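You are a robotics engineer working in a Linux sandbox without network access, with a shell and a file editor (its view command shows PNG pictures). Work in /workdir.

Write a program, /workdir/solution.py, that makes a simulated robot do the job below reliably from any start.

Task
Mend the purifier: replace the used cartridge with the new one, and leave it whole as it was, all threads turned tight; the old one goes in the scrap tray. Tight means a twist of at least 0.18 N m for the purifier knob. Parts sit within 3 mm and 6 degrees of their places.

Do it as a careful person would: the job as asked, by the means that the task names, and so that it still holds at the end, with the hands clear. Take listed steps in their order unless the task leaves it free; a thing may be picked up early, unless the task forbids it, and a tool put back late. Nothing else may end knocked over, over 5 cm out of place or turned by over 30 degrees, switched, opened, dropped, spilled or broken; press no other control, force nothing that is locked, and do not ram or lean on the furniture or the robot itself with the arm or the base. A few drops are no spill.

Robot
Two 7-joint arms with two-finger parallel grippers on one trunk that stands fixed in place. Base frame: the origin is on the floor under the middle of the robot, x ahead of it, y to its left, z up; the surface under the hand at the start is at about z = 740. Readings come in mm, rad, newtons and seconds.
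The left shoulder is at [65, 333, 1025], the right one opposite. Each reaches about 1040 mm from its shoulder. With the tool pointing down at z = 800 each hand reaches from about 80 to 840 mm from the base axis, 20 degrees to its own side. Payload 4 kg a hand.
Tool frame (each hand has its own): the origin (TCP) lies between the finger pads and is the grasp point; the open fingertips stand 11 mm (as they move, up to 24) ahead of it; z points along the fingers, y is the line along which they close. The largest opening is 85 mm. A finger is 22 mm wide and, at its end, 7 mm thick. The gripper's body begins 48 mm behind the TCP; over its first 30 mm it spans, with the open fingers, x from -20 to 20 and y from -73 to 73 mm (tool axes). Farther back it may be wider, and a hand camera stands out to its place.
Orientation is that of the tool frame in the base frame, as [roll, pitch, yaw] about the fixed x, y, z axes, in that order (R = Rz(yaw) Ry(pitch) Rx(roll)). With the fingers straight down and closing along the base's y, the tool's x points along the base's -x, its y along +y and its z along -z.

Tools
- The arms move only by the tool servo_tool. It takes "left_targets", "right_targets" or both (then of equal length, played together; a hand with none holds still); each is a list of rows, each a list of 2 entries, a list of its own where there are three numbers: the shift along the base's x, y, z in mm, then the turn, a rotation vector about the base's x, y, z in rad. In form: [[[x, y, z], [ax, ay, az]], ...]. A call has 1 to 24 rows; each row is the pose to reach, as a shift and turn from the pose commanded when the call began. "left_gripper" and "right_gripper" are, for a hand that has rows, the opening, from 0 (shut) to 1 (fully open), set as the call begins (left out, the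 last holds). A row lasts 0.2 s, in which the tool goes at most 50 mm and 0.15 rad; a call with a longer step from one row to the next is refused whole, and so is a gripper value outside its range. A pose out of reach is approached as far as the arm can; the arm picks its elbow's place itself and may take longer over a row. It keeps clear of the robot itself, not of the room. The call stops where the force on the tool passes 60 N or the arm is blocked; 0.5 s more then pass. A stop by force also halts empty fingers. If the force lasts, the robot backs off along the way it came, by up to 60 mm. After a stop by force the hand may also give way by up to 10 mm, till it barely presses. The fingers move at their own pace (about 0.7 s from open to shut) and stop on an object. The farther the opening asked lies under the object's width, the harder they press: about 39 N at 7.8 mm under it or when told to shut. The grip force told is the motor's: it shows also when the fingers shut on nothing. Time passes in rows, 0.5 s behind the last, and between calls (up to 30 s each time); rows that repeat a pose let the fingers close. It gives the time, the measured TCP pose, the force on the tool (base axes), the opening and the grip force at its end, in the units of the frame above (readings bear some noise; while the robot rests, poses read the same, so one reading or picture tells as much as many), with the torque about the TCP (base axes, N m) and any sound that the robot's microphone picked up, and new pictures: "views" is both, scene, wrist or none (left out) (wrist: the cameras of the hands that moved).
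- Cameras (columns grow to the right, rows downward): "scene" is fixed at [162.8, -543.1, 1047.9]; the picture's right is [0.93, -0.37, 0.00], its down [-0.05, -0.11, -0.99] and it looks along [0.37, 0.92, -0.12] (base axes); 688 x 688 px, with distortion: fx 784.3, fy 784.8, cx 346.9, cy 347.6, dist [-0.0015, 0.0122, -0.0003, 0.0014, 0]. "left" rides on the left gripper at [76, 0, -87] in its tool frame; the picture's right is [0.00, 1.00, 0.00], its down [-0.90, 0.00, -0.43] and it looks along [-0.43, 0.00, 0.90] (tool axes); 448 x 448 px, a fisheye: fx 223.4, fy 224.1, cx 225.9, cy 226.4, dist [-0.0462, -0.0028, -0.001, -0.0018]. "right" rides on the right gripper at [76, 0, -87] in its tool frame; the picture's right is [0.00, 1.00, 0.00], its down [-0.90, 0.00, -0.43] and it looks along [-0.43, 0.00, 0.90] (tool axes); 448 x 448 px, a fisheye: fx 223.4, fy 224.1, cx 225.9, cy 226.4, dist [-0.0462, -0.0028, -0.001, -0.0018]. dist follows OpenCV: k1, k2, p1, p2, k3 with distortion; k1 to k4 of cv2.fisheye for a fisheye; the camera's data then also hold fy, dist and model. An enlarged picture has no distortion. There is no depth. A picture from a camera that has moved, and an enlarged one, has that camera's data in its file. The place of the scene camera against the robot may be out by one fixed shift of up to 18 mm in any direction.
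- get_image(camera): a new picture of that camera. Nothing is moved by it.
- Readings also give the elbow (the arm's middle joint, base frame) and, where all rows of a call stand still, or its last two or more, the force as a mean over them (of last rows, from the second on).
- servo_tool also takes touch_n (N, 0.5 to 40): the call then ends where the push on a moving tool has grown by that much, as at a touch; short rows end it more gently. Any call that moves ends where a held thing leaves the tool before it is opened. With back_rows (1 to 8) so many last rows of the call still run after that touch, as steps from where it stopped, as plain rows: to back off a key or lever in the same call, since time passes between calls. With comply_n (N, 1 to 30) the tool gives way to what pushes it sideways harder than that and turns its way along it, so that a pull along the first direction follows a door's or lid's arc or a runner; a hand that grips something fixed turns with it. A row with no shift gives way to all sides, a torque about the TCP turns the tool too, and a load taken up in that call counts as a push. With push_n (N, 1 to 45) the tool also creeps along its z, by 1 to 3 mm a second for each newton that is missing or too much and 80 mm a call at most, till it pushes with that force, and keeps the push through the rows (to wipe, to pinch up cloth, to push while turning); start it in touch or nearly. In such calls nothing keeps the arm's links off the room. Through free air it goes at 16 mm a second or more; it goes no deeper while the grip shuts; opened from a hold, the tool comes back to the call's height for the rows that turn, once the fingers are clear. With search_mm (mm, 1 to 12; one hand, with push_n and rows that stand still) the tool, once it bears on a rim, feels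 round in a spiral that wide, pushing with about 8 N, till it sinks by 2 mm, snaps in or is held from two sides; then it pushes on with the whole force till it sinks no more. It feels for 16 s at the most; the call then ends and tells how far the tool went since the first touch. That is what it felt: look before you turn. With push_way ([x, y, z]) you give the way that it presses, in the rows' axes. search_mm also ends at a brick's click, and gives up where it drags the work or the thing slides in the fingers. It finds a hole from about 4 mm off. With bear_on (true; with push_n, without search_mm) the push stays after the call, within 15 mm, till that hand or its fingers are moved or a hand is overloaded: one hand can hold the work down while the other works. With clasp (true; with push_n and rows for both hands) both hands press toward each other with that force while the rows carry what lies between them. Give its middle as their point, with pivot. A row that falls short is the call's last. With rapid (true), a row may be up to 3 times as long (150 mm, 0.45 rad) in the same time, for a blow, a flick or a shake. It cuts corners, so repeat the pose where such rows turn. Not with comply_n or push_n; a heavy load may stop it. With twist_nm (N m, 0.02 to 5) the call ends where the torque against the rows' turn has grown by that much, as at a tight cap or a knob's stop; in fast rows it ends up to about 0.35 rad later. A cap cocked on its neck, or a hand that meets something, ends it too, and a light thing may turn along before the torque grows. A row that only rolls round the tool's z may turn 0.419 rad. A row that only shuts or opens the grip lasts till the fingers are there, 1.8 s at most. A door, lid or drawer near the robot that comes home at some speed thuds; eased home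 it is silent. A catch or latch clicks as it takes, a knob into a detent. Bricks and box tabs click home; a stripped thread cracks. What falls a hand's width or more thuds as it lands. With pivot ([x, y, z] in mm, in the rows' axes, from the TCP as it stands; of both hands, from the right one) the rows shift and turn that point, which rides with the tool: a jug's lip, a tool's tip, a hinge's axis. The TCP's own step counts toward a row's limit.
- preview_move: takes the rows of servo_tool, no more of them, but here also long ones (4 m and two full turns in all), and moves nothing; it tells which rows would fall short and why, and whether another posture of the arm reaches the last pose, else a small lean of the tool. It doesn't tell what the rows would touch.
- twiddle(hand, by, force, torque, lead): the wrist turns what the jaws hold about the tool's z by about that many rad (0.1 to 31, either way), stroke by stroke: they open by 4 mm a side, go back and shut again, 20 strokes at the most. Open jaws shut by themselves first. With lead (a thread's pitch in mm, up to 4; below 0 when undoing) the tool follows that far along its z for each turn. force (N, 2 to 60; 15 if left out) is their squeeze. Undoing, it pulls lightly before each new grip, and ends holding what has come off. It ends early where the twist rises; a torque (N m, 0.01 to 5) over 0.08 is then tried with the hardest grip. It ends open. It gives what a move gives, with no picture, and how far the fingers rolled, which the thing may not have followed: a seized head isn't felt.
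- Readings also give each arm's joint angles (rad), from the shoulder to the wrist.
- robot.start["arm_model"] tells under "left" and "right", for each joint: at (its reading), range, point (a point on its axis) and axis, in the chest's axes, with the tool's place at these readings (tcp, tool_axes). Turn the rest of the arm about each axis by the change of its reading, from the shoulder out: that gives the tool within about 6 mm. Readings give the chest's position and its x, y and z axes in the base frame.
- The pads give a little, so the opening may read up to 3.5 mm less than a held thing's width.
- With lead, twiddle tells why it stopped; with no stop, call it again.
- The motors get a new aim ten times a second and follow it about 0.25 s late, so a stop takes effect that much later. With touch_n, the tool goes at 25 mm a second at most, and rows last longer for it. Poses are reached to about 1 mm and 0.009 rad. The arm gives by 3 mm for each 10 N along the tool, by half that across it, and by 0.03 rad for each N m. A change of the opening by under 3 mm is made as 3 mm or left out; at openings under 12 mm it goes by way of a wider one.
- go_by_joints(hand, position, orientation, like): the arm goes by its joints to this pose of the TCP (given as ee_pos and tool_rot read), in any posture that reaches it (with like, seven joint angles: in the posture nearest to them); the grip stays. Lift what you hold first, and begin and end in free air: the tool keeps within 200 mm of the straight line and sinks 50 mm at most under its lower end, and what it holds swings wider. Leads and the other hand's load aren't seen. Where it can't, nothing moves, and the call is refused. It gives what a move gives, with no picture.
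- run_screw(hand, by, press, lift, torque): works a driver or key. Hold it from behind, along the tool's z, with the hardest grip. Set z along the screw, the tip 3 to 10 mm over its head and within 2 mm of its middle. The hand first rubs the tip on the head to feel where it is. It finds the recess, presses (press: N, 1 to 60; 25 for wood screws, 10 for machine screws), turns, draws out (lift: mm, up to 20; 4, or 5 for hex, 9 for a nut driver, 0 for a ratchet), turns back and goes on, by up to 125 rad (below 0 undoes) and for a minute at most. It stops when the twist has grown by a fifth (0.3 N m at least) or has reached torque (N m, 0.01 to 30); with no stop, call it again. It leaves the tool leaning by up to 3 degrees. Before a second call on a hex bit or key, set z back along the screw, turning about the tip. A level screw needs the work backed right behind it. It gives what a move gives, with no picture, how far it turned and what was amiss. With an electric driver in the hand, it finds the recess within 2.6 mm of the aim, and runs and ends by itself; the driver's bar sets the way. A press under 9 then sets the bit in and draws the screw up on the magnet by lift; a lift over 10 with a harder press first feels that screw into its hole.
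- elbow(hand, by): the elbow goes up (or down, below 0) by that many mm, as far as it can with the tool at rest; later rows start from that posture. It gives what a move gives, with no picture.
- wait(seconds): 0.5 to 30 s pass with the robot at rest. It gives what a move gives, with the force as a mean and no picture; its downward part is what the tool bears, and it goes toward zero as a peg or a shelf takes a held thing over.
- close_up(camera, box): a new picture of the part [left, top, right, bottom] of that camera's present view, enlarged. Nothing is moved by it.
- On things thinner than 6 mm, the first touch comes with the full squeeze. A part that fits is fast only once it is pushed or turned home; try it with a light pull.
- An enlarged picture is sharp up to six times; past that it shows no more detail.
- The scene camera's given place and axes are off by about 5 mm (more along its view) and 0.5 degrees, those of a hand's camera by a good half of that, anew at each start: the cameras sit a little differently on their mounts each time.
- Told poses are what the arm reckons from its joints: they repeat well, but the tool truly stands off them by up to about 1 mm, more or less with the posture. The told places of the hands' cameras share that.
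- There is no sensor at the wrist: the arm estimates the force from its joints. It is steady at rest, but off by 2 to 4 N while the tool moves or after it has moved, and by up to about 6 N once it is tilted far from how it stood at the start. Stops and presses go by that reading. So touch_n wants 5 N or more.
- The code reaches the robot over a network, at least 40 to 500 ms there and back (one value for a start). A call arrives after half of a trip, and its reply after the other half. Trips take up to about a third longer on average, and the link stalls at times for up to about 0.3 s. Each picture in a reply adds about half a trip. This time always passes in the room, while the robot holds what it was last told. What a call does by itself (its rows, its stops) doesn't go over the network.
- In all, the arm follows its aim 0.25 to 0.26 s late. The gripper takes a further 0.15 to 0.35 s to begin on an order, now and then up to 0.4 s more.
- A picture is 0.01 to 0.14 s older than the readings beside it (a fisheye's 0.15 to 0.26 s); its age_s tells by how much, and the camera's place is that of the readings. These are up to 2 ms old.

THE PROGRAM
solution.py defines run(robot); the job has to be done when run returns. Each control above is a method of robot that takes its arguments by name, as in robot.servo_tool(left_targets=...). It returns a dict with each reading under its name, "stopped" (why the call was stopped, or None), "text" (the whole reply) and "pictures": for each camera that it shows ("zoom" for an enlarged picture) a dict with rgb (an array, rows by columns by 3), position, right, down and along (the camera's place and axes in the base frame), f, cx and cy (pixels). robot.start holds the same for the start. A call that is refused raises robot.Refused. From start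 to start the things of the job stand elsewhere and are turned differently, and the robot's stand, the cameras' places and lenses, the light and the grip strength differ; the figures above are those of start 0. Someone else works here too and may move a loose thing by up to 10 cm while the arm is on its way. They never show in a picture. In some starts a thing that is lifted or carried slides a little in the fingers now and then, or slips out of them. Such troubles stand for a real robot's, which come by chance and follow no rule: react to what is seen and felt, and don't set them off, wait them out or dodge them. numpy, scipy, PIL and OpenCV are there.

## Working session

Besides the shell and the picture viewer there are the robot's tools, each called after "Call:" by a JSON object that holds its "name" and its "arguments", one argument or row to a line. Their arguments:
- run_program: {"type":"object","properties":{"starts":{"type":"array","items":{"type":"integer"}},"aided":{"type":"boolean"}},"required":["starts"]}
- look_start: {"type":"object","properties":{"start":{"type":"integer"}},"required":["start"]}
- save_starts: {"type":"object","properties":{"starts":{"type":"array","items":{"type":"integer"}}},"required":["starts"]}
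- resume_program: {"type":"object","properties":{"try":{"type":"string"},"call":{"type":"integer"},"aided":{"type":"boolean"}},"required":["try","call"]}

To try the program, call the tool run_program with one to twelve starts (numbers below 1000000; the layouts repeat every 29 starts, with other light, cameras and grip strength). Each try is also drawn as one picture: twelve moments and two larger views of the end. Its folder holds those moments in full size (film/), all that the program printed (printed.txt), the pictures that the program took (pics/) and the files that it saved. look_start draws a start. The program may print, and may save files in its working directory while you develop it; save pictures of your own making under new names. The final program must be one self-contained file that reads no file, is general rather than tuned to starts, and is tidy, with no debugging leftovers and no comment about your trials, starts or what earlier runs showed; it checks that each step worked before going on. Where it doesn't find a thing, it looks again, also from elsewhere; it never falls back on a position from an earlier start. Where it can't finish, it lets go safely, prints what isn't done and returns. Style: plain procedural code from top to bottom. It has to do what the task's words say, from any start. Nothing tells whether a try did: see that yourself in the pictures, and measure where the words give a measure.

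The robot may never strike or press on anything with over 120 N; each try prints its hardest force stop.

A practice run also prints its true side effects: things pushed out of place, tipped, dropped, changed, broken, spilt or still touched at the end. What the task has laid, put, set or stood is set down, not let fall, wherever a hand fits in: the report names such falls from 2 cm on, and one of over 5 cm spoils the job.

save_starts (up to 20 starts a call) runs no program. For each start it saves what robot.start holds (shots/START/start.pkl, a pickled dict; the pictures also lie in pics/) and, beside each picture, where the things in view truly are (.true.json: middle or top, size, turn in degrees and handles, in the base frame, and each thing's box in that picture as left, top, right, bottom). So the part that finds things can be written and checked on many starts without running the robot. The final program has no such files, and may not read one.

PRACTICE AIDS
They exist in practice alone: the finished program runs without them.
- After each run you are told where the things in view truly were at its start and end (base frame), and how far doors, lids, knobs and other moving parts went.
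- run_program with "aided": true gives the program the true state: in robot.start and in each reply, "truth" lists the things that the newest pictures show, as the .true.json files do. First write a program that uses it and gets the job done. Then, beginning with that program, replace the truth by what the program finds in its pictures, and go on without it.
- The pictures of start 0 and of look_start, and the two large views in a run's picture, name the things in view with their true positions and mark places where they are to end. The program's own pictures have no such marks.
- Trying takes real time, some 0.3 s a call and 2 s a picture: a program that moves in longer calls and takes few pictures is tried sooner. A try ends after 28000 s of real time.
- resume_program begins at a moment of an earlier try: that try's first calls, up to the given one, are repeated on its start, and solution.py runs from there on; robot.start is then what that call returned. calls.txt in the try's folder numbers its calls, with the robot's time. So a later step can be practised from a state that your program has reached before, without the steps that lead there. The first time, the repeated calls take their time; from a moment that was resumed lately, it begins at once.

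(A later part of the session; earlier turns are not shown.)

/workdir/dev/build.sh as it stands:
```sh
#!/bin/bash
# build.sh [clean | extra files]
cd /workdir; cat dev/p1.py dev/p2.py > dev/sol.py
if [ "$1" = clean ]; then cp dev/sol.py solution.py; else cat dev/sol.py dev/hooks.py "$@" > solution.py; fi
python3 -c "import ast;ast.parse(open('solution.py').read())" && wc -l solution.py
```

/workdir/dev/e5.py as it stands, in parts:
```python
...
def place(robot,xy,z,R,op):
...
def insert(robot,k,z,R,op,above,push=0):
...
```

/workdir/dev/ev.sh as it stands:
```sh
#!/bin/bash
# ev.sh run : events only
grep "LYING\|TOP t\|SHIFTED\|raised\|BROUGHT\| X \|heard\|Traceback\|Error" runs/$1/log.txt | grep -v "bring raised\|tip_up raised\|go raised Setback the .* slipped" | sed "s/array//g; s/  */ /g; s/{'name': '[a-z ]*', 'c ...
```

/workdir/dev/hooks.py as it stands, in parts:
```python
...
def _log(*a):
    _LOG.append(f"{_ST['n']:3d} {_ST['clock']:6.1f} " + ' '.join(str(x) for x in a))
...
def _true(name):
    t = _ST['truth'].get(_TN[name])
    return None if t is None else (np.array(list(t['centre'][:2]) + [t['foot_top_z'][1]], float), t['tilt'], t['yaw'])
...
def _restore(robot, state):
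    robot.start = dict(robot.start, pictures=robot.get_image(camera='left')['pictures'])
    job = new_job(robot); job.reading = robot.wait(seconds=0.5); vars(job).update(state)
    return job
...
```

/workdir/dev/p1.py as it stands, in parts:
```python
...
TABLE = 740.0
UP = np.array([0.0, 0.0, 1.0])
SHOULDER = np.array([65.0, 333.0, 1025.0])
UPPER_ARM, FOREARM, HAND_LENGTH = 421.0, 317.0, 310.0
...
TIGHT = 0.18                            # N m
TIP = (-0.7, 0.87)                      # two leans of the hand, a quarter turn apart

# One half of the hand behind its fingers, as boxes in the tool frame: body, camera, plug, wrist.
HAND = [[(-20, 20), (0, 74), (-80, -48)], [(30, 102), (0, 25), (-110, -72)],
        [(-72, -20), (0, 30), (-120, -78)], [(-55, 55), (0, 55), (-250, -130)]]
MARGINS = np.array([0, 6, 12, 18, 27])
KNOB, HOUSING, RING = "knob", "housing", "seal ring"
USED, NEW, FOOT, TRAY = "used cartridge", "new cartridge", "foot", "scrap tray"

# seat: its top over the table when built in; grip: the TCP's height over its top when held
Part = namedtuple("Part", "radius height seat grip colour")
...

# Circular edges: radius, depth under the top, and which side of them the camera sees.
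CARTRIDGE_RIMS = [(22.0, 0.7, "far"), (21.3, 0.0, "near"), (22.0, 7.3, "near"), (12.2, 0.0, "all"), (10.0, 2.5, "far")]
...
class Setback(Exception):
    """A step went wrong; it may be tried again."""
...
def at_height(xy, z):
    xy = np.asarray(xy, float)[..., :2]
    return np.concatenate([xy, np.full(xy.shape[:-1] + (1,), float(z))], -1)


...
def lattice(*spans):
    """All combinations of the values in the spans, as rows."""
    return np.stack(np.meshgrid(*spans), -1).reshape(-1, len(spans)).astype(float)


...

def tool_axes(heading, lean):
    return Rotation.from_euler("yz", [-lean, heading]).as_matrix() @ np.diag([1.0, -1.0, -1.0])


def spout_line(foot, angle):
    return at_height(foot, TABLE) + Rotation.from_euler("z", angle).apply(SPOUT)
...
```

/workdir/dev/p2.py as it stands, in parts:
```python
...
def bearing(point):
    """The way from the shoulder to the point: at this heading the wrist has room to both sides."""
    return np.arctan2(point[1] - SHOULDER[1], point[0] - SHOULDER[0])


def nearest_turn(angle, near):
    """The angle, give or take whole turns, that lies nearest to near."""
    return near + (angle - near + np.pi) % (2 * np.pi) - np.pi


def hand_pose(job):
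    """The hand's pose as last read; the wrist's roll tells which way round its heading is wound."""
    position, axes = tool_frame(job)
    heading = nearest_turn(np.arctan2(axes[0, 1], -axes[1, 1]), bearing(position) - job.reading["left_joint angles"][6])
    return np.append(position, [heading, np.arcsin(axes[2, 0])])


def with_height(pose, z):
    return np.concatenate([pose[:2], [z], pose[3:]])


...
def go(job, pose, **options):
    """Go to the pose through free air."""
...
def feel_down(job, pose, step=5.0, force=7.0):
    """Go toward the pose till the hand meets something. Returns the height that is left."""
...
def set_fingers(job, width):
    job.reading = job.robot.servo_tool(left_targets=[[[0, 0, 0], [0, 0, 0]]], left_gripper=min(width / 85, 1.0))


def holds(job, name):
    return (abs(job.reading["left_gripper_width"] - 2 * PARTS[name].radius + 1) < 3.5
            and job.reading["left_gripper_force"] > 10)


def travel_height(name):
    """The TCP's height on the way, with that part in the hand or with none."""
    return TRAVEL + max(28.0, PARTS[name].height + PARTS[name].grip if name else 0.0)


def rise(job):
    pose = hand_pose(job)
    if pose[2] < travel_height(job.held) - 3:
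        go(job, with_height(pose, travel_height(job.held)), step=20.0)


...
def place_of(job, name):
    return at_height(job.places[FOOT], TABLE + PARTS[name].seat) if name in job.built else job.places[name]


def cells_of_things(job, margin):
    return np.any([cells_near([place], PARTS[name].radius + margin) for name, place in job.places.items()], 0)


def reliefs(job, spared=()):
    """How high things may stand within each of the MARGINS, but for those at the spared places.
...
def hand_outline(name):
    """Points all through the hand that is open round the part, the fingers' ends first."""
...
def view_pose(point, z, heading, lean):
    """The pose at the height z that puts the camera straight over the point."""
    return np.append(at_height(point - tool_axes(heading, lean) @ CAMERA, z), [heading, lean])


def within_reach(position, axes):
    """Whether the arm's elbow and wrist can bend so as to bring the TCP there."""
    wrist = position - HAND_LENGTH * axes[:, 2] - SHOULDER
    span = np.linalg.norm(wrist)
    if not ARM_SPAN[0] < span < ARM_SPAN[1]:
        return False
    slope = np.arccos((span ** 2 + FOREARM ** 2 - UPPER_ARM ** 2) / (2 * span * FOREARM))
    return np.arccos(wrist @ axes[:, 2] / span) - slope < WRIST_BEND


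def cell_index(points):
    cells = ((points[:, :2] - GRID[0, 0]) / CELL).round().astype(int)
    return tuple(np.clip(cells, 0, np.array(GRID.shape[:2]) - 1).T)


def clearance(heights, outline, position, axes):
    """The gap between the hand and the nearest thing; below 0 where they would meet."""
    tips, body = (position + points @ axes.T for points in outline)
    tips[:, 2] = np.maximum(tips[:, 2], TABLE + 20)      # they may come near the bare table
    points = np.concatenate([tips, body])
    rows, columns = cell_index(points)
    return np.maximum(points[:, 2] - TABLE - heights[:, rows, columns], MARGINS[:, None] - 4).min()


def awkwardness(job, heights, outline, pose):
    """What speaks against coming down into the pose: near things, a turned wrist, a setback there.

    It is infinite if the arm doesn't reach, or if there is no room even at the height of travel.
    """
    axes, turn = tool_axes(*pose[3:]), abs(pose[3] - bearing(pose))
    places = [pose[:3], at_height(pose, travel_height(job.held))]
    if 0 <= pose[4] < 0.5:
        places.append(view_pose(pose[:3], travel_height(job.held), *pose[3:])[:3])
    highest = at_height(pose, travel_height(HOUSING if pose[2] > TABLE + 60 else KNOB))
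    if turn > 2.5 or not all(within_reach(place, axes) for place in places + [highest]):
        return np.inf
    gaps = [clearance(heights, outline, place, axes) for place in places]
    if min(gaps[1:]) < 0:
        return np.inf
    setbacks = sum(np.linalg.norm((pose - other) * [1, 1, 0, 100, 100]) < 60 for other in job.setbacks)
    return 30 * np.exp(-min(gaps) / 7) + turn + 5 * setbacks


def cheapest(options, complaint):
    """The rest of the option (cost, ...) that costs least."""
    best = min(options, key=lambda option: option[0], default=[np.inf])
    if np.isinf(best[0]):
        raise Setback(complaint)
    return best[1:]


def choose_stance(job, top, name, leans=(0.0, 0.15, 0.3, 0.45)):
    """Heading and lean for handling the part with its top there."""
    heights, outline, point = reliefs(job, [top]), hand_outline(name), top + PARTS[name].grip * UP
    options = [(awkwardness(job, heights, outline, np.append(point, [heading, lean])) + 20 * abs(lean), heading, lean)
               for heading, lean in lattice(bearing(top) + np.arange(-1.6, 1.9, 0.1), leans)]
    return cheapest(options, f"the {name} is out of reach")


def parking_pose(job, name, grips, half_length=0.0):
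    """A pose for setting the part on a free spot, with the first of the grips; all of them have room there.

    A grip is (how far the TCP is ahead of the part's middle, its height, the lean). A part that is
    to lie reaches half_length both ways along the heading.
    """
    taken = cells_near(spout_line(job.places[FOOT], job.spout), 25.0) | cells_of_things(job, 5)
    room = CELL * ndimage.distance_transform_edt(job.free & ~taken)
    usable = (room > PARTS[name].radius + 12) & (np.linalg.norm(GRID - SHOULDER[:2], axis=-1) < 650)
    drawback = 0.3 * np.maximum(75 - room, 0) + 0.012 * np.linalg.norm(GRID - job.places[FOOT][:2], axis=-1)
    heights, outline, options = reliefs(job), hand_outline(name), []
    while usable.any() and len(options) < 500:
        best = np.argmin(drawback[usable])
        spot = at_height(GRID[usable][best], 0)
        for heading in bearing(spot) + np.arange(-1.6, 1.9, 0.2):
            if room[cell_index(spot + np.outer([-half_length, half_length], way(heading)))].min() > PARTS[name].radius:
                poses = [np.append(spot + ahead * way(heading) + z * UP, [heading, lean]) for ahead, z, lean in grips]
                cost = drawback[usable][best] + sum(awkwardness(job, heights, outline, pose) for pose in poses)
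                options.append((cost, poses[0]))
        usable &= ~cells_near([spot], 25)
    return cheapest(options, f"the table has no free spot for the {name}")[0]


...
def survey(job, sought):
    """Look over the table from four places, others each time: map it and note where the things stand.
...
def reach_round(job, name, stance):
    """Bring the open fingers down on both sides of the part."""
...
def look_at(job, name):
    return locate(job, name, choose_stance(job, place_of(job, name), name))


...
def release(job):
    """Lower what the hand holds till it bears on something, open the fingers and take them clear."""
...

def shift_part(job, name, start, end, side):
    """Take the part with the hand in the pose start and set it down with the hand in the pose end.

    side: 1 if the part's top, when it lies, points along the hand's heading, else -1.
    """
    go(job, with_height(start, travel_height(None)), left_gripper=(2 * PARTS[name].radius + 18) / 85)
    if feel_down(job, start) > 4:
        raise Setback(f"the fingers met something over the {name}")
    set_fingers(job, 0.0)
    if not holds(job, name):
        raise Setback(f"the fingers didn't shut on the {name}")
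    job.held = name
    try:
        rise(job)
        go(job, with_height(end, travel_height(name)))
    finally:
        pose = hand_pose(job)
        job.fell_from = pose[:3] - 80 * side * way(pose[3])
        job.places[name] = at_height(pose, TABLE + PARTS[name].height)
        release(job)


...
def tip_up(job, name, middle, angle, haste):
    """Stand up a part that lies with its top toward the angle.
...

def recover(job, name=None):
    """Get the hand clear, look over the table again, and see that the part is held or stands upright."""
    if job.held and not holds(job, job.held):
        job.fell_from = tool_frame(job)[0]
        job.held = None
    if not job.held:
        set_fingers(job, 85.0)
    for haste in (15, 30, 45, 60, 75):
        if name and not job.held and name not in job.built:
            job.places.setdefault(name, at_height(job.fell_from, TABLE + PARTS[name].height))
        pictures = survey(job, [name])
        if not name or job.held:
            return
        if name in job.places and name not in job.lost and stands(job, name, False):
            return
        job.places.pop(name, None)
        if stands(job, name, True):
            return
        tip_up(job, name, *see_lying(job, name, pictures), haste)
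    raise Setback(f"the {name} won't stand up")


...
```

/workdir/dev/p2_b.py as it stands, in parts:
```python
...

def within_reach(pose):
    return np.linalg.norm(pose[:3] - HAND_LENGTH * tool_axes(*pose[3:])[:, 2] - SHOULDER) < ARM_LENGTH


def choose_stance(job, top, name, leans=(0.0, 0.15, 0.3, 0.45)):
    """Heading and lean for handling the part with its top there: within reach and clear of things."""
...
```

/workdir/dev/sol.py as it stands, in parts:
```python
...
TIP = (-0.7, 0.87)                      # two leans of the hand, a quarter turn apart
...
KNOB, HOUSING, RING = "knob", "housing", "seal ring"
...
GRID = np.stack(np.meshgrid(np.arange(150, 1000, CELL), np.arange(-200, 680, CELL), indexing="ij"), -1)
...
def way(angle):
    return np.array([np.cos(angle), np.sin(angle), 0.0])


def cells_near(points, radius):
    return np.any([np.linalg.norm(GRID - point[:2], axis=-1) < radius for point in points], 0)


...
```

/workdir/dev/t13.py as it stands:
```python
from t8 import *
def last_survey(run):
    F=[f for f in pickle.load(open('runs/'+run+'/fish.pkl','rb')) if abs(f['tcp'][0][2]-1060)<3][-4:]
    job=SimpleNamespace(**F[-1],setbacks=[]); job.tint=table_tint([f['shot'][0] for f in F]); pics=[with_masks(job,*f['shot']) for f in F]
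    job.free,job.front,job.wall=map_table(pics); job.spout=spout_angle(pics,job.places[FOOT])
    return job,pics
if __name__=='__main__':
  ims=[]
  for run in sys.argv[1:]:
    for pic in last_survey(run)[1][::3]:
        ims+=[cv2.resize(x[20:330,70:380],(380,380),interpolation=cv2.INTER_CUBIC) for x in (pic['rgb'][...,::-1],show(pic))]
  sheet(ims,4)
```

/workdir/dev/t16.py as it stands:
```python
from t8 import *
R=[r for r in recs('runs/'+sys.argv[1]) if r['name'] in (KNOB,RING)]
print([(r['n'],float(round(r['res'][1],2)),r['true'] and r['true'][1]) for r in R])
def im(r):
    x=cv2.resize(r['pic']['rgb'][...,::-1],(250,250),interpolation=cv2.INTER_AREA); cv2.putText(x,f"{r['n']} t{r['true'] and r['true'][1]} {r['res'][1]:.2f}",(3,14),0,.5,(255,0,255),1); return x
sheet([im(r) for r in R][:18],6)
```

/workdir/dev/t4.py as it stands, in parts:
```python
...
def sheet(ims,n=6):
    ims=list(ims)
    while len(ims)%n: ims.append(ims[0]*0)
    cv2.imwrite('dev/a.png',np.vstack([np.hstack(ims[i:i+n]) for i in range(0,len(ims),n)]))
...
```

View /workdir/dev/a.png

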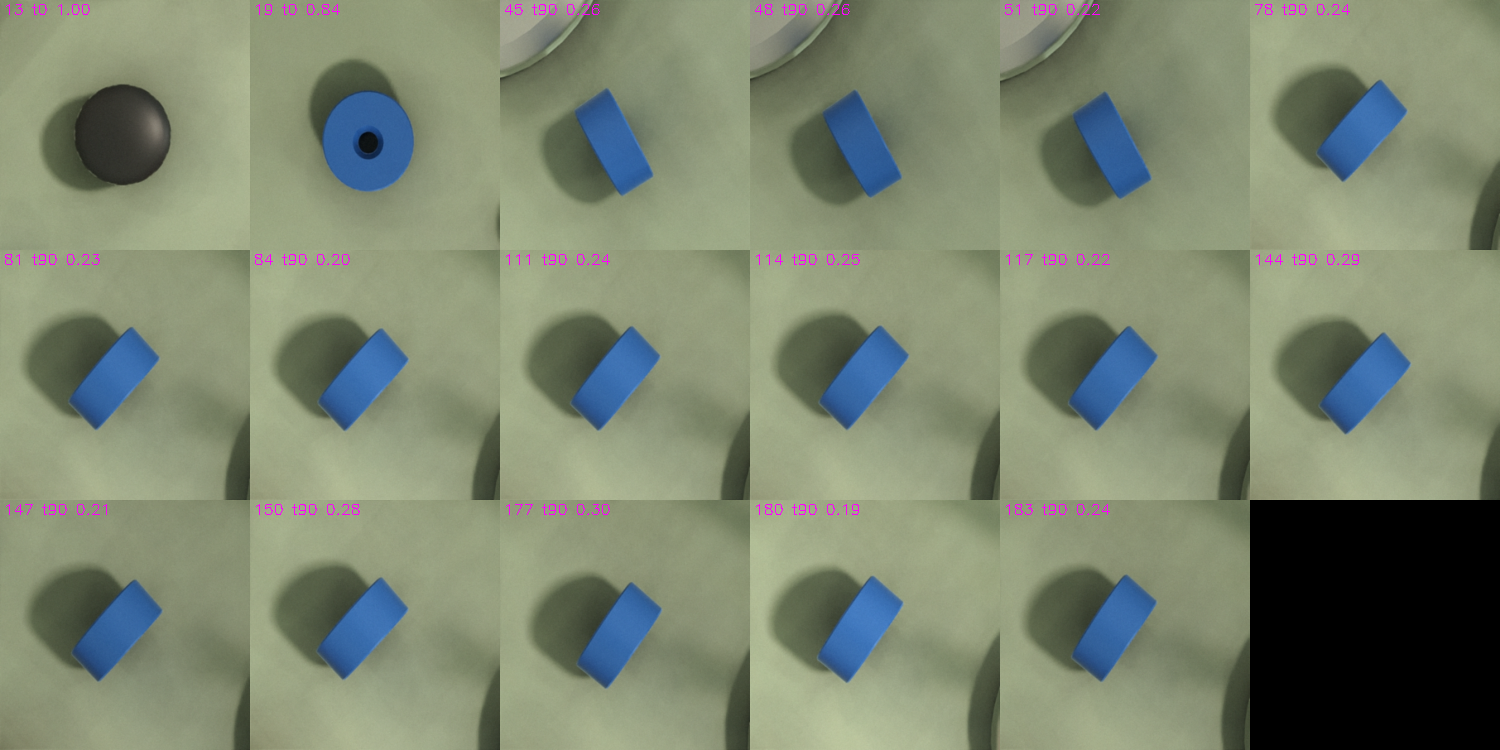

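```bash
cd /workdir; grep "^ 15 " runs/028_start38/log.txt | head -1 | cut -c1-250; grep PARK runs/028_start38/log.txt | head -1; cat > dev/t17.py <<'EOF'
from t13 import *
job,pics=last_survey('028_start38'); job.front=312; job.free&=(GRID[...,0]>=312)&(GRID[...,1]<=job.wall); job.held=None
job.places.pop(RING); job.free|=cells_near([np.array([533,233])],30); print(job.wall,job.places)
H=reliefs(job); out=hand_outline(RING)
im=np.dstack([np.clip(H[0]*1.5,0,255)]*3).astype('u1'); im[job.free&(im[...,0]==0)]=(0,70,0); im=cv2.resize(im,None,fx=3,fy=3,interpolation=0)
ims=[]
for side,leans in ((1,TIP),(-1,TIP[::-1])):
    o=im.copy()
    for x in range(340,700,20):
        for y in range(0,520,20):
            p=np.array([x,y,767.])
            if not job.free[cell_index(p[None])][0]: continue
            c=[(awkwardness(job,H,out,np.append(p+side*18*way(h),[h,leans[0]])),h) for h in bearing(p)+np.arange(-2.4,2.5,.2)]
            for cost,h in c:
                if cost<12: cv2.line(o,(y+200,x-150),(int(y+200+9*side*np.sin(h)),int(x-150+9*side*np.cos(h))),(0,255,255) if cost<7 else (0,0,255),1)
    ims.append(o[::-1,::-1][150:750,100:750].copy())
sheet(ims,2)
EOF
python3 dev/t17.py
```

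```text
 15  421.9     servo 4 {'left_gripper': 0.6470588235294118} [592.5, 313.0, 928.2] [3.136, 0.656, 1.562] F [-1.6, 1.6, -1.1] Tz 0.1 w 54.8 0.0 j7 -0.812 el [361.1, 347.1, 1318.1] ['the left forearm leant on something, up to 39 N', 'stops so far: 1', '
 13  414.2 PARK knob [360.   169.   766.5   -1.91   0.87]
544.0 {'foot': array([459.75, 125.54, 762.  ]), 'scrap tray': array([433.3, 352.1, 770. ]), 'used cartridge': array([434.74, 352.79, 824.  ]), 'housing': array([596.49,  55.21, 842.  ]), 'new cartridge': array([616.44, 217.37, 820.  ])}
```

View /workdir/dev/a.png

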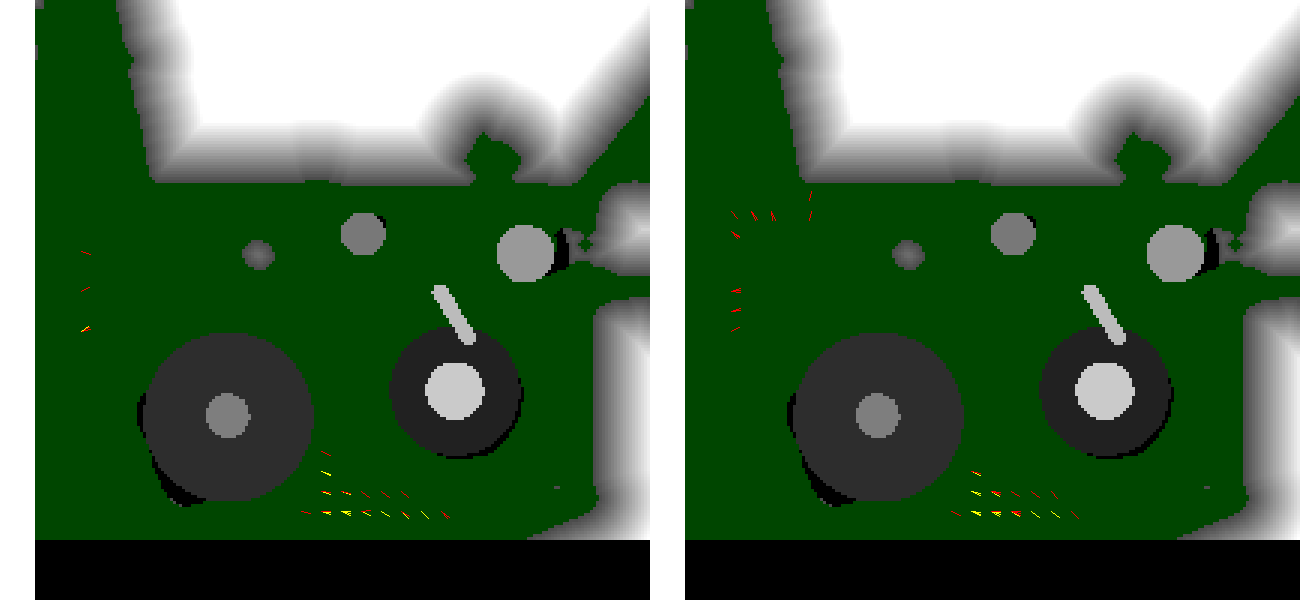

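```bash
cd /workdir && python3 - <<'EOF'
s=open('dev/p2.py').read()
def rep(a,b,n=1):
    global s
    assert s.count(a)>=1,a
    s=s.replace(a,b)
def block(a,b,new):
    global s
    i=s.index(a); j=s.index(b,i); s=s[:i]+new+s[j:]
block('    heights, outline, options = reliefs(job), hand_outline(name), []\n    while usable','    return cheapest(options, f"the table has no','''    heights, outline, options = reliefs(job), hand_outline(name), [(np.inf, None)]
    while usable.any() and drawback[usable].min() + 2 < min(cost for cost, _ in options):
        best = np.argmin(drawback[usable])
        spot = at_height(GRID[usable][best], 0)
        for heading in bearing(spot) + np.arange(-2.4, 2.5, 0.2):
            if room[cell_index(spot + np.outer([-half_length, half_length], way(heading)))].min() > PARTS[name].radius:
                poses = [np.append(spot + ahead * way(heading) + z * UP, [heading, lean]) for ahead, z, lean in grips]
                cost = drawback[usable][best] + sum(awkwardness(job, heights, outline, pose) for pose in poses)
                options.append((cost, poses[0]))
        usable &= ~cells_near([spot], 15)
''')
block('def shift_part(','def recover(','''def swing_to(job, pose):
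    """Go over the pose at the height of travel, with the hand upright on the way."""
    for waypoint in (hand_pose(job) * [1, 1, 1, 1, 0], pose * [1, 1, 1, 1, 0], pose):
        go(job, with_height(waypoint, travel_height(job.held)))


def shift_part(job, name, start, end, side):
    """Take the part with the hand in the pose start and set it down with the hand in the pose end.

    side: 1 if the part's top, when it lies, points along the hand's heading, else -1.
    """
    set_fingers(job, 2 * PARTS[name].radius + 18)
    swing_to(job, start)
    if feel_down(job, start) > 4:
        raise Setback(f"the fingers met something over the {name}")
    set_fingers(job, 0.0)
    if not holds(job, name):
        raise Setback(f"the fingers didn't shut on the {name}")
    job.held = name
    try:
        rise(job)
        swing_to(job, end)
    finally:
        pose = hand_pose(job)
        job.fell_from = pose[:3] - 80 * side * way(pose[3])
        job.places[name] = at_height(pose, TABLE + PARTS[name].height)
        release(job)


def tip_over(job, name, middle, angle, haste):
    """Stand up a part that lies with its top toward the angle; lay one on its head (angle None) on its side.

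    The hand takes it leaning one way and sets it down leaning the other. Where it has too little
    room for that (haste: how little will do), the part is only moved to a better place.
    """
    part = PARTS[name]
    if angle is None:       # low, high: the TCP over the table, before and after; ahead: its offset from the middle
        angles, low, high, ahead, tip = np.arange(0, 6.2, 0.3), part.height + 3, part.radius + 8, 8.0, 0.9 * TIP
    else:
        angles, low, high = [angle], part.radius + 8, max(part.height - 15, 26.0)
        ahead, tip = max(part.height / 2 - 15, 6.0), part.tip * TIP
    plain = lattice(np.linspace(-0.7, 0.7, 5) * (part.height / 2 - 5), [0.0, -0.25, 0.25])
    heights, outline, options = reliefs(job), hand_outline(name), []
    for toward, side in lattice(angles, [1, -1]):
        leans = tip[::int(side)]
        heading = nearest_turn(toward + (side < 0) * np.pi, bearing(middle))
        for shift, lean in [(ahead, leans[0]), *plain]:
            pose = np.append(at_height(middle + shift * way(toward), TABLE + low), [heading, lean])
            cost = awkwardness(job, heights, outline, pose)
            cost = 2 * cost - haste if lean == leans[0] else cost + 5 * abs(lean) + 0.02 * abs(shift)
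            options.append((cost, pose, shift, side, leans))
    start, shift, side, leans = cheapest(options, f"the {name} lies out of reach")
    if start[4] == leans[0]:
        end = parking_pose(job, name, [(0.0, TABLE + high, leans[1])])
    else:
        grips = [(side * shift, TABLE + low, start[4]), (side * ahead, TABLE + low, leans[0])]
        end = parking_pose(job, name, grips, part.height / 2)
    shift_part(job, name, start, end, side)


''')
rep("tip_up(job, name, *see_lying","tip_over(job, name, *see_lying")
rep('''    rise(job)
    shots = []
''','''    rise(job)
    go(job, hand_pose(job) * [1, 1, 1, 1, 0])
    shots = []
''')
open('dev/p2.py','w').write(s)
s=open('dev/p1.py').read()
rep("TIP = (-0.7, 0.87)                      #","TIP = np.array([-0.7, 0.87])            #")
rep("[(-55, 55), (0, 55), (-250, -130)]]","[(-55, 55), (0, 55), (-250, -130)], [(-65, 65), (0, 65), (-370, -260)]]")
rep("body, camera, plug, wrist.","body, camera, plug, neck, wrist.")
block("# seat: its top","# Circular edges",'''# seat: its top over the table when built in; grip: the TCP's height over its top when held;
# tip: the share of a quarter turn from which, having lain on its side, it settles upright
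Part = namedtuple("Part", "radius height seat grip tip colour")
PARTS = {
    KNOB: Part(18.5, 24.0, 148.0, 1.5, 0.65, "dark"),
    HOUSING: Part(29.0, 102.0, 124.0, -8.0, 0.97, "white"),
    RING: Part(19.0, 16.0, 118.0, 8.5, 0.55, "blue"),
    USED: Part(22.0, 80.0, 102.0, -7.0, 0.97, "tan"),
    NEW: Part(22.0, 80.0, 102.0, -7.0, 0.97, "white"),
    FOOT: Part(65.0, 22.0, 22.0, None, None, "white"),
    TRAY: Part(85.0, 30.0, None, None, None, "red"),
}

''')
open('dev/p1.py','w').write(s)
EOF
cat > dev/x7.py <<'EOF'

def _P(x, y, z): return np.array([x, y, z], float)
def _run(robot):
    st = dict(mount=np.array([1.9, 2.35, 1.18, .00489, .0036, .00348]), built=[], held=None, front=312,
            places={FOOT: _P(458, 125, 762), TRAY: _P(431, 355, 770), USED: _P(432, 355, 824), KNOB: _P(595, 319, 764), HOUSING: _P(597, 52, 842), RING: _P(589, 416, 756), NEW: _P(617, 217, 820)})
    job = _restore(robot, st); survey(job, []); job.ground = job.free | cells_of_things(job, 15)
    for name in (KNOB, RING):
        try:
            for haste in (15, 45):
                look_at(job, name); p = job.places.pop(name); job.free |= cells_near([p], 30); tip_over(job, name, p, None, haste)
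                if abs(hand_pose(job)[4]) > 0.4: break
                survey(job, [])
            _log(' X laid', name)
            recover(job, name)
            _log(' X recovered', name, _true(name))
            reach_round(job, name, choose_stance(job, place_of(job, name), name)); rise(job)
        except Setback as e: print(name, e); release(job)
EOF
dev/build.sh dev/x7.py
```

```text
1194 solution.py
```

Call:
{"name": "resume_program", "arguments": {
  "try": "018_start38",
  "call": 127,
  "aided": true
}}

```text
start 38: the program ran to its end; ended at 824 s after 214 calls; force stops 0; side effects: none; picture: runs/029_start38/film.png
truly, at the start (base frame, mm): purifier foot middle [470.0, 113.0, 808.0], turned -108.0 degrees; new cartridge middle [617.0, 217.0, 780.0], turned -111.0 degrees; purifier housing middle [458.0, 125.0, 813.0], turned -108.0 degrees; purifier knob middle [458.0, 125.0, 876.0], turned -108.0 degrees; scrap tray top [430.0, 354.0, 744.0], turned -64.0 degrees; water basin middle [447.0, -65.0, 760.0], turned -90.0 degrees; battery middle [557.0, -160.0, 765.0], turned -90.0 degrees; battery cover middle [492.0, -195.0, 755.0], turned -90.0 degrees; water pump middle [397.0, -195.0, 766.0], turned -90.0 degrees; noodle strainer middle [619.0, -65.0, 761.0], turned -90.0 degrees; battery middle [557.0, -230.0, 765.0], turned -90.0 degrees; scrap tray middle [430.0, 354.0, 755.0], turned -64.0 degrees; dipping cup middle [632.0, -168.0, 762.0], turned -90.0 degrees; pump spout middle [628.0, -237.0, 753.0], turned 80.0 degrees
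truly, at the end (base frame, mm): purifier foot middle [470.0, 113.0, 808.0], turned -108.0 degrees; new cartridge middle [617.0, 217.0, 780.0], turned -111.0 degrees; seal ring middle [595.0, 315.0, 748.0], turned 79.0 degrees; purifier housing middle [597.0, 52.0, 791.0], turned -114.0 degrees; purifier knob middle [483.0, 499.0, 752.0], turned 33.0 degrees; used cartridge middle [432.0, 355.0, 784.0], turned -72.0 degrees; scrap tray top [430.0, 354.0, 744.0], turned -64.0 degrees; leaflet middle [761.0, 215.0, 873.0], turned -91.0 degrees; scrap tray middle [430.0, 354.0, 755.0], turned -64.0 degrees; water pump middle [397.0, -195.0, 766.0], turned -90.0 degrees; battery cover middle [492.0, -195.0, 755.0], turned -90.0 degrees; battery middle [557.0, -230.0, 765.0], turned -90.0 degrees; noodle strainer middle [619.0, -65.0, 761.0], turned -90.0 degrees; battery middle [557.0, -160.0, 765.0], turned -90.0 degrees; water basin middle [447.0, -65.0, 760.0], turned -90.0 degrees; pump spout middle [628.0, -237.0, 753.0], turned 80.0 degrees
knob the hand met something on its way (stopped in row 2 (left hand): the arm was blocked (hand on something outside); the commanded pose is now the measured one)
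```

```bash
cd /workdir; dev/ev.sh 029_start38; python3 dev/t16.py 029_start38
```

```text
 31 464.6 SHIFTED knob [594.76 318.53 767. -0.58 0.25] [375. 220. 767. -1.95 0.25]
 55 515.2 go raised Setback the hand met something on its way (stopped in row 2 (left hand): the arm was blocked (hand on something outside); the commanded pose is now th
 60 522.0 servo 1 {'left_gripper': 0.6705882352941176} [564.1, 452.5, 916.2] [-3.14, 0.038, 1.967] F [-3.4, -3.6, -1.0] Tz 0.15 w 56.8 0.1 j7 -1.213 ['heard: thud', 'stop
 61 523.1 shift_part raised Setback the hand met something on its way (stopped in row 2 (left hand): the arm was blocked (hand on something outside); the commanded pose i
 83 574.7 SHIFTED seal ring [589.01 413.89 759. 1.66 0. ] [593.5 400.96 759. 1.33 0. ]
115 645.2 SHIFTED seal ring [590.35 393.71 759. -1.78 -0.63] [588. 448. 767. 1.42 0.78]
115 645.2 X laid seal ring
134 666.1 locate raised Setback the seal ring doesn't show where it was
136 669.8 locate raised Setback the seal ring doesn't show where it was
136 669.8 LYING seal ring [592.09 453.89 759. ] 85 0.99  [591.0, 465.0, 759.0], 'yaw': 171.0, 'tilt': 90
138 673.3 LYING seal ring [591.15 466.58 759. ] 83 1.05  [591.0, 465.0, 759.0], 'yaw': 171.0, 'tilt': 90
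138 673.3 TOP toward 83
155 724.7 SHIFTED seal ring [591.15 466.58 767. -1.69 -0.25] [549. 268. 767. 0.07 -0.25]
173 740.8 locate raised Setback the seal ring doesn't show where it was
175 743.2 locate raised Setback the seal ring doesn't show where it was
175 743.2 LYING seal ring [549.11 268.66 759. ] 2 1.01  [550.0, 269.0, 758.0], 'yaw': -88.0, 'tilt': 90
177 746.0 LYING seal ring [551.47 269.24 759. ] 0 1.05  [550.0, 269.0, 758.0], 'yaw': -88.0, 'tilt': 90
177 746.0 TOP toward 180
194 792.2 SHIFTED seal ring [545.47 269.24 767. 0. 0.48] [594. 316. 766. 2.17 -0.39]
206 808.3 X recovered seal ring (([595., 315., 756.]), 180, 79.0)
[(14, 1.0, 0), (43, 0.96, 0), (65, 0.9, 0), (95, 0.87, 0), (128, 0.29, 90), (131, 0.27, 90), (134, 0.3, 90), (167, 0.28, 90), (170, 0.27, 90), (173, 0.31, 90), (206, 0.93, 180), (209, 0.94, 180), (213, 0.81, 180)]
```

View /workdir/dev/a.png

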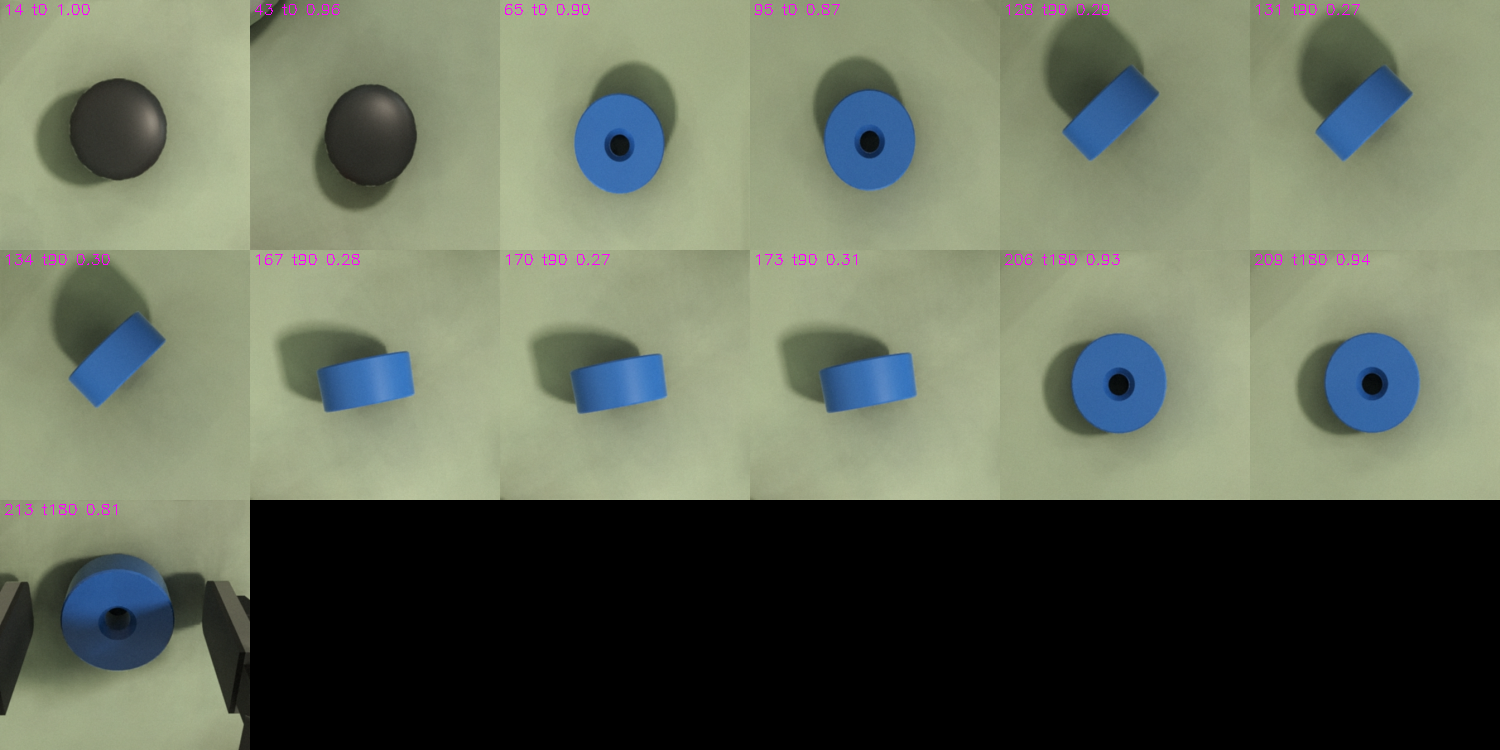

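```bash
cd /workdir && python3 - <<'EOF'
s=open('dev/p2.py').read()
def rep(a,b,n=1):
    global s
    assert s.count(a)>=1,a
    s=s.replace(a,b)
def block(a,b,new):
    global s
    i=s.index(a); j=s.index(b,i); s=s[:i]+new+s[j:]
block('    axes, turn = tool_axes(*pose[3:]), abs(','    setbacks = sum(','''    turn, over = abs(pose[3] - bearing(pose)), with_height(pose, travel_height(job.held))
    poses = [pose, over, over * UPRIGHT]
    if abs(pose[4]) < 0.5:
        poses.append(view_pose(pose[:3], over[2], *pose[3:]))
    highest = with_height(pose, travel_height(HOUSING if pose[2] > TABLE + 60 else KNOB))
    if turn > 2.5 or not all(within_reach(other) for other in poses + [highest]):
        return np.inf
    gaps = [clearance(heights, outline, other) for other in poses]
    if min(gaps[1:]) < 0:
        return np.inf
''')
rep('''def within_reach(position, axes):
    """Whether the arm's elbow and wrist can bend so as to bring the TCP there."""
    wrist = position - HAND_LENGTH * axes[:, 2] - SHOULDER
''','''def within_reach(pose):
    """Whether the arm's elbow and wrist can bend so as to bring the hand into the pose."""
    along = tool_axes(*pose[3:])[:, 2]
    wrist = pose[:3] - HAND_LENGTH * along - SHOULDER
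''')
rep("np.arccos(wrist @ axes[:, 2] / span)","np.arccos(wrist @ along / span)")
rep("def clearance(heights, outline, position, axes):","def clearance(heights, outline, pose):")
rep("tips, body = (position + points @ axes.T for points in outline)","tips, body = (pose[:3] + points @ tool_axes(*pose[3:]).T for points in outline)")
rep("(hand_pose(job) * [1, 1, 1, 1, 0], pose * [1, 1, 1, 1, 0], pose)","(hand_pose(job) * UPRIGHT, pose * UPRIGHT, pose)")
rep("hand_pose(job) * [1, 1, 1, 1, 0]","hand_pose(job) * UPRIGHT")
block('    try:\n        rise(job)\n        swing_to(job, end)','def tip_over(','''    for pose in (end, start):
        try:
            rise(job)
            swing_to(job, pose)
            break
        except Setback:
            job.setbacks.append(pose)
    pose = hand_pose(job)
    job.fell_from = pose[:3] - 80 * side * way(pose[3])
    job.places[name] = at_height(pose, TABLE + PARTS[name].height)
    release(job)


''')
rep('''    drawback = 0.3 * np.maximum(75 - room, 0) + 0.012 * np.linalg.norm(GRID - job.places[FOOT][:2], axis=-1)
''','''    drawback = (0.3 * np.maximum(75 - room, 0) + 0.012 * np.linalg.norm(GRID - job.places[FOOT][:2], axis=-1)
                + 0.2 * np.maximum(GRID[..., 1] - job.wall + 115, 0))
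''')
open('dev/p2.py','w').write(s)
s=open('dev/p1.py').read()
rep("SHOULDER = ","UPRIGHT = np.array([1, 1, 1, 1, 0])     # a pose times this has no lean\nSHOULDER = ")
rep('''def tool_axes(heading, lean):
    return Rotation.from_euler("yz", [-lean, heading]).as_matrix() @ np.diag([1.0, -1.0, -1.0])
''','''def tool_axes(heading, lean):
    """The tool's x, y and z axes, as columns."""
    x, y, cos, sin = np.cos(heading), np.sin(heading), np.cos(lean), np.sin(lean)
    return np.array([[x * cos, y, x * sin], [y * cos, -x, y * sin], [sin, 0.0, -cos]])
''')
open('dev/p1.py','w').write(s)
import sys; sys.path.insert(0,'dev')
import numpy as np, p1
from scipy.spatial.transform import Rotation
print(np.abs(p1.tool_axes(.7,.3)-Rotation.from_euler("yz", [-.3, .7]).as_matrix() @ np.diag([1.0, -1.0, -1.0])).max())
EOF
sed -i 's/for name in (KNOB, RING):/for name in (KNOB,):/' dev/x7.py; dev/build.sh dev/x7.py
```

```text
2.220446049250313e-16
1202 solution.py
```

Call:
{"name": "resume_program", "arguments": {
  "try": "018_start38",
  "call": 127,
  "aided": true
}}

```text
start 38: the program ran to its end; ended at 664 s after 134 calls; force stops 0; side effects: none; picture: runs/030_start38/film.png
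truly, at the start (base frame, mm): purifier foot middle [470.0, 113.0, 808.0], turned -108.0 degrees; new cartridge middle [617.0, 217.0, 780.0], turned -111.0 degrees; purifier housing middle [458.0, 125.0, 813.0], turned -108.0 degrees; purifier knob middle [458.0, 125.0, 876.0], turned -108.0 degrees; scrap tray top [430.0, 354.0, 744.0], turned -64.0 degrees; water basin middle [447.0, -65.0, 760.0], turned -90.0 degrees; battery middle [557.0, -160.0, 765.0], turned -90.0 degrees; battery cover middle [492.0, -195.0, 755.0], turned -90.0 degrees; water pump middle [397.0, -195.0, 766.0], turned -90.0 degrees; noodle strainer middle [619.0, -65.0, 761.0], turned -90.0 degrees; battery middle [557.0, -230.0, 765.0], turned -90.0 degrees; scrap tray middle [430.0, 354.0, 755.0], turned -64.0 degrees; dipping cup middle [632.0, -168.0, 762.0], turned -90.0 degrees; pump spout middle [628.0, -237.0, 753.0], turned 80.0 degrees
truly, at the end (base frame, mm): purifier foot middle [470.0, 113.0, 808.0], turned -108.0 degrees; new cartridge middle [617.0, 217.0, 780.0], turned -111.0 degrees; seal ring middle [589.0, 416.0, 748.0], turned -42.0 degrees; purifier housing middle [597.0, 52.0, 791.0], turned -114.0 degrees; purifier knob middle [592.0, 318.0, 758.0], turned -126.0 degrees; used cartridge middle [432.0, 355.0, 784.0], turned -72.0 degrees; scrap tray top [430.0, 354.0, 744.0], turned -64.0 degrees; leaflet middle [761.0, 215.0, 873.0], turned -91.0 degrees; scrap tray middle [430.0, 354.0, 755.0], turned -64.0 degrees; water pump middle [397.0, -195.0, 766.0], turned -90.0 degrees; battery cover middle [492.0, -195.0, 755.0], turned -90.0 degrees; battery middle [557.0, -230.0, 765.0], turned -90.0 degrees; noodle strainer middle [619.0, -65.0, 761.0], turned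 -90.0 degrees; battery middle [557.0, -160.0, 765.0], turned -90.0 degrees; water basin middle [447.0, -65.0, 760.0], turned -90.0 degrees; pump spout middle [628.0, -237.0, 753.0], turned 80.0 degrees
knob the fingers met something over the knob
```

```bash
cd /workdir; dev/ev.sh 030_start38; python3 dev/t16.py 030_start38
```

```text
 31 465.9 SHIFTED knob [594.84 319.14 767. -0.58 0.25] [375. 220. 767. -1.95 0.25]
 62 541.2 SHIFTED knob [370.59 214.42 767. -2.08 -0.63] [357. 244. 766.5 1.1 0.78]
 62 541.2 X laid knob
 81 560.8 locate raised Setback the knob doesn't show where it was
 83 566.1 locate raised Setback the knob doesn't show where it was
 83 566.1 LYING knob [367.97 257.5 758.5 ] 65 0.84  [368.0, 251.0, 758.0], 'yaw': 153.0, 'tilt': 90
 85 570.0 LYING knob [367.68 251.68 758.5 ] 61 0.99  [368.0, 251.0, 758.0], 'yaw': 153.0, 'tilt': 90
 85 570.0 TOP toward 61
103 620.2 SHIFTED knob [367.68 251.68 766.5 -2.07 0.25] [594. 319. 766.5 -0.63 0.25]
121 637.2 locate raised Setback the knob doesn't show where it was
123 640.4 locate raised Setback the knob doesn't show where it was
123 640.4 LYING knob [590.93 319.18 758.5 ] -38 0.81  [592.0, 318.0, 758.0], 'yaw': -126.0, 'tilt': 90
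125 643.7 LYING knob [592.3 318.74 758.5 ] -38 1.02  [592.0, 318.0, 758.0], 'yaw': -126.0, 'tilt': 90
125 643.7 TOP toward 142
132 660.0 shift_part raised Setback the fingers met something over the knob
[(14, 1.0, 0), (43, 0.96, 0), (75, 0.42, 90), (78, 0.4, 90), (81, 0.43, 90), (115, 0.38, 90), (118, 0.4, 90), (121, 0.42, 90)]
```

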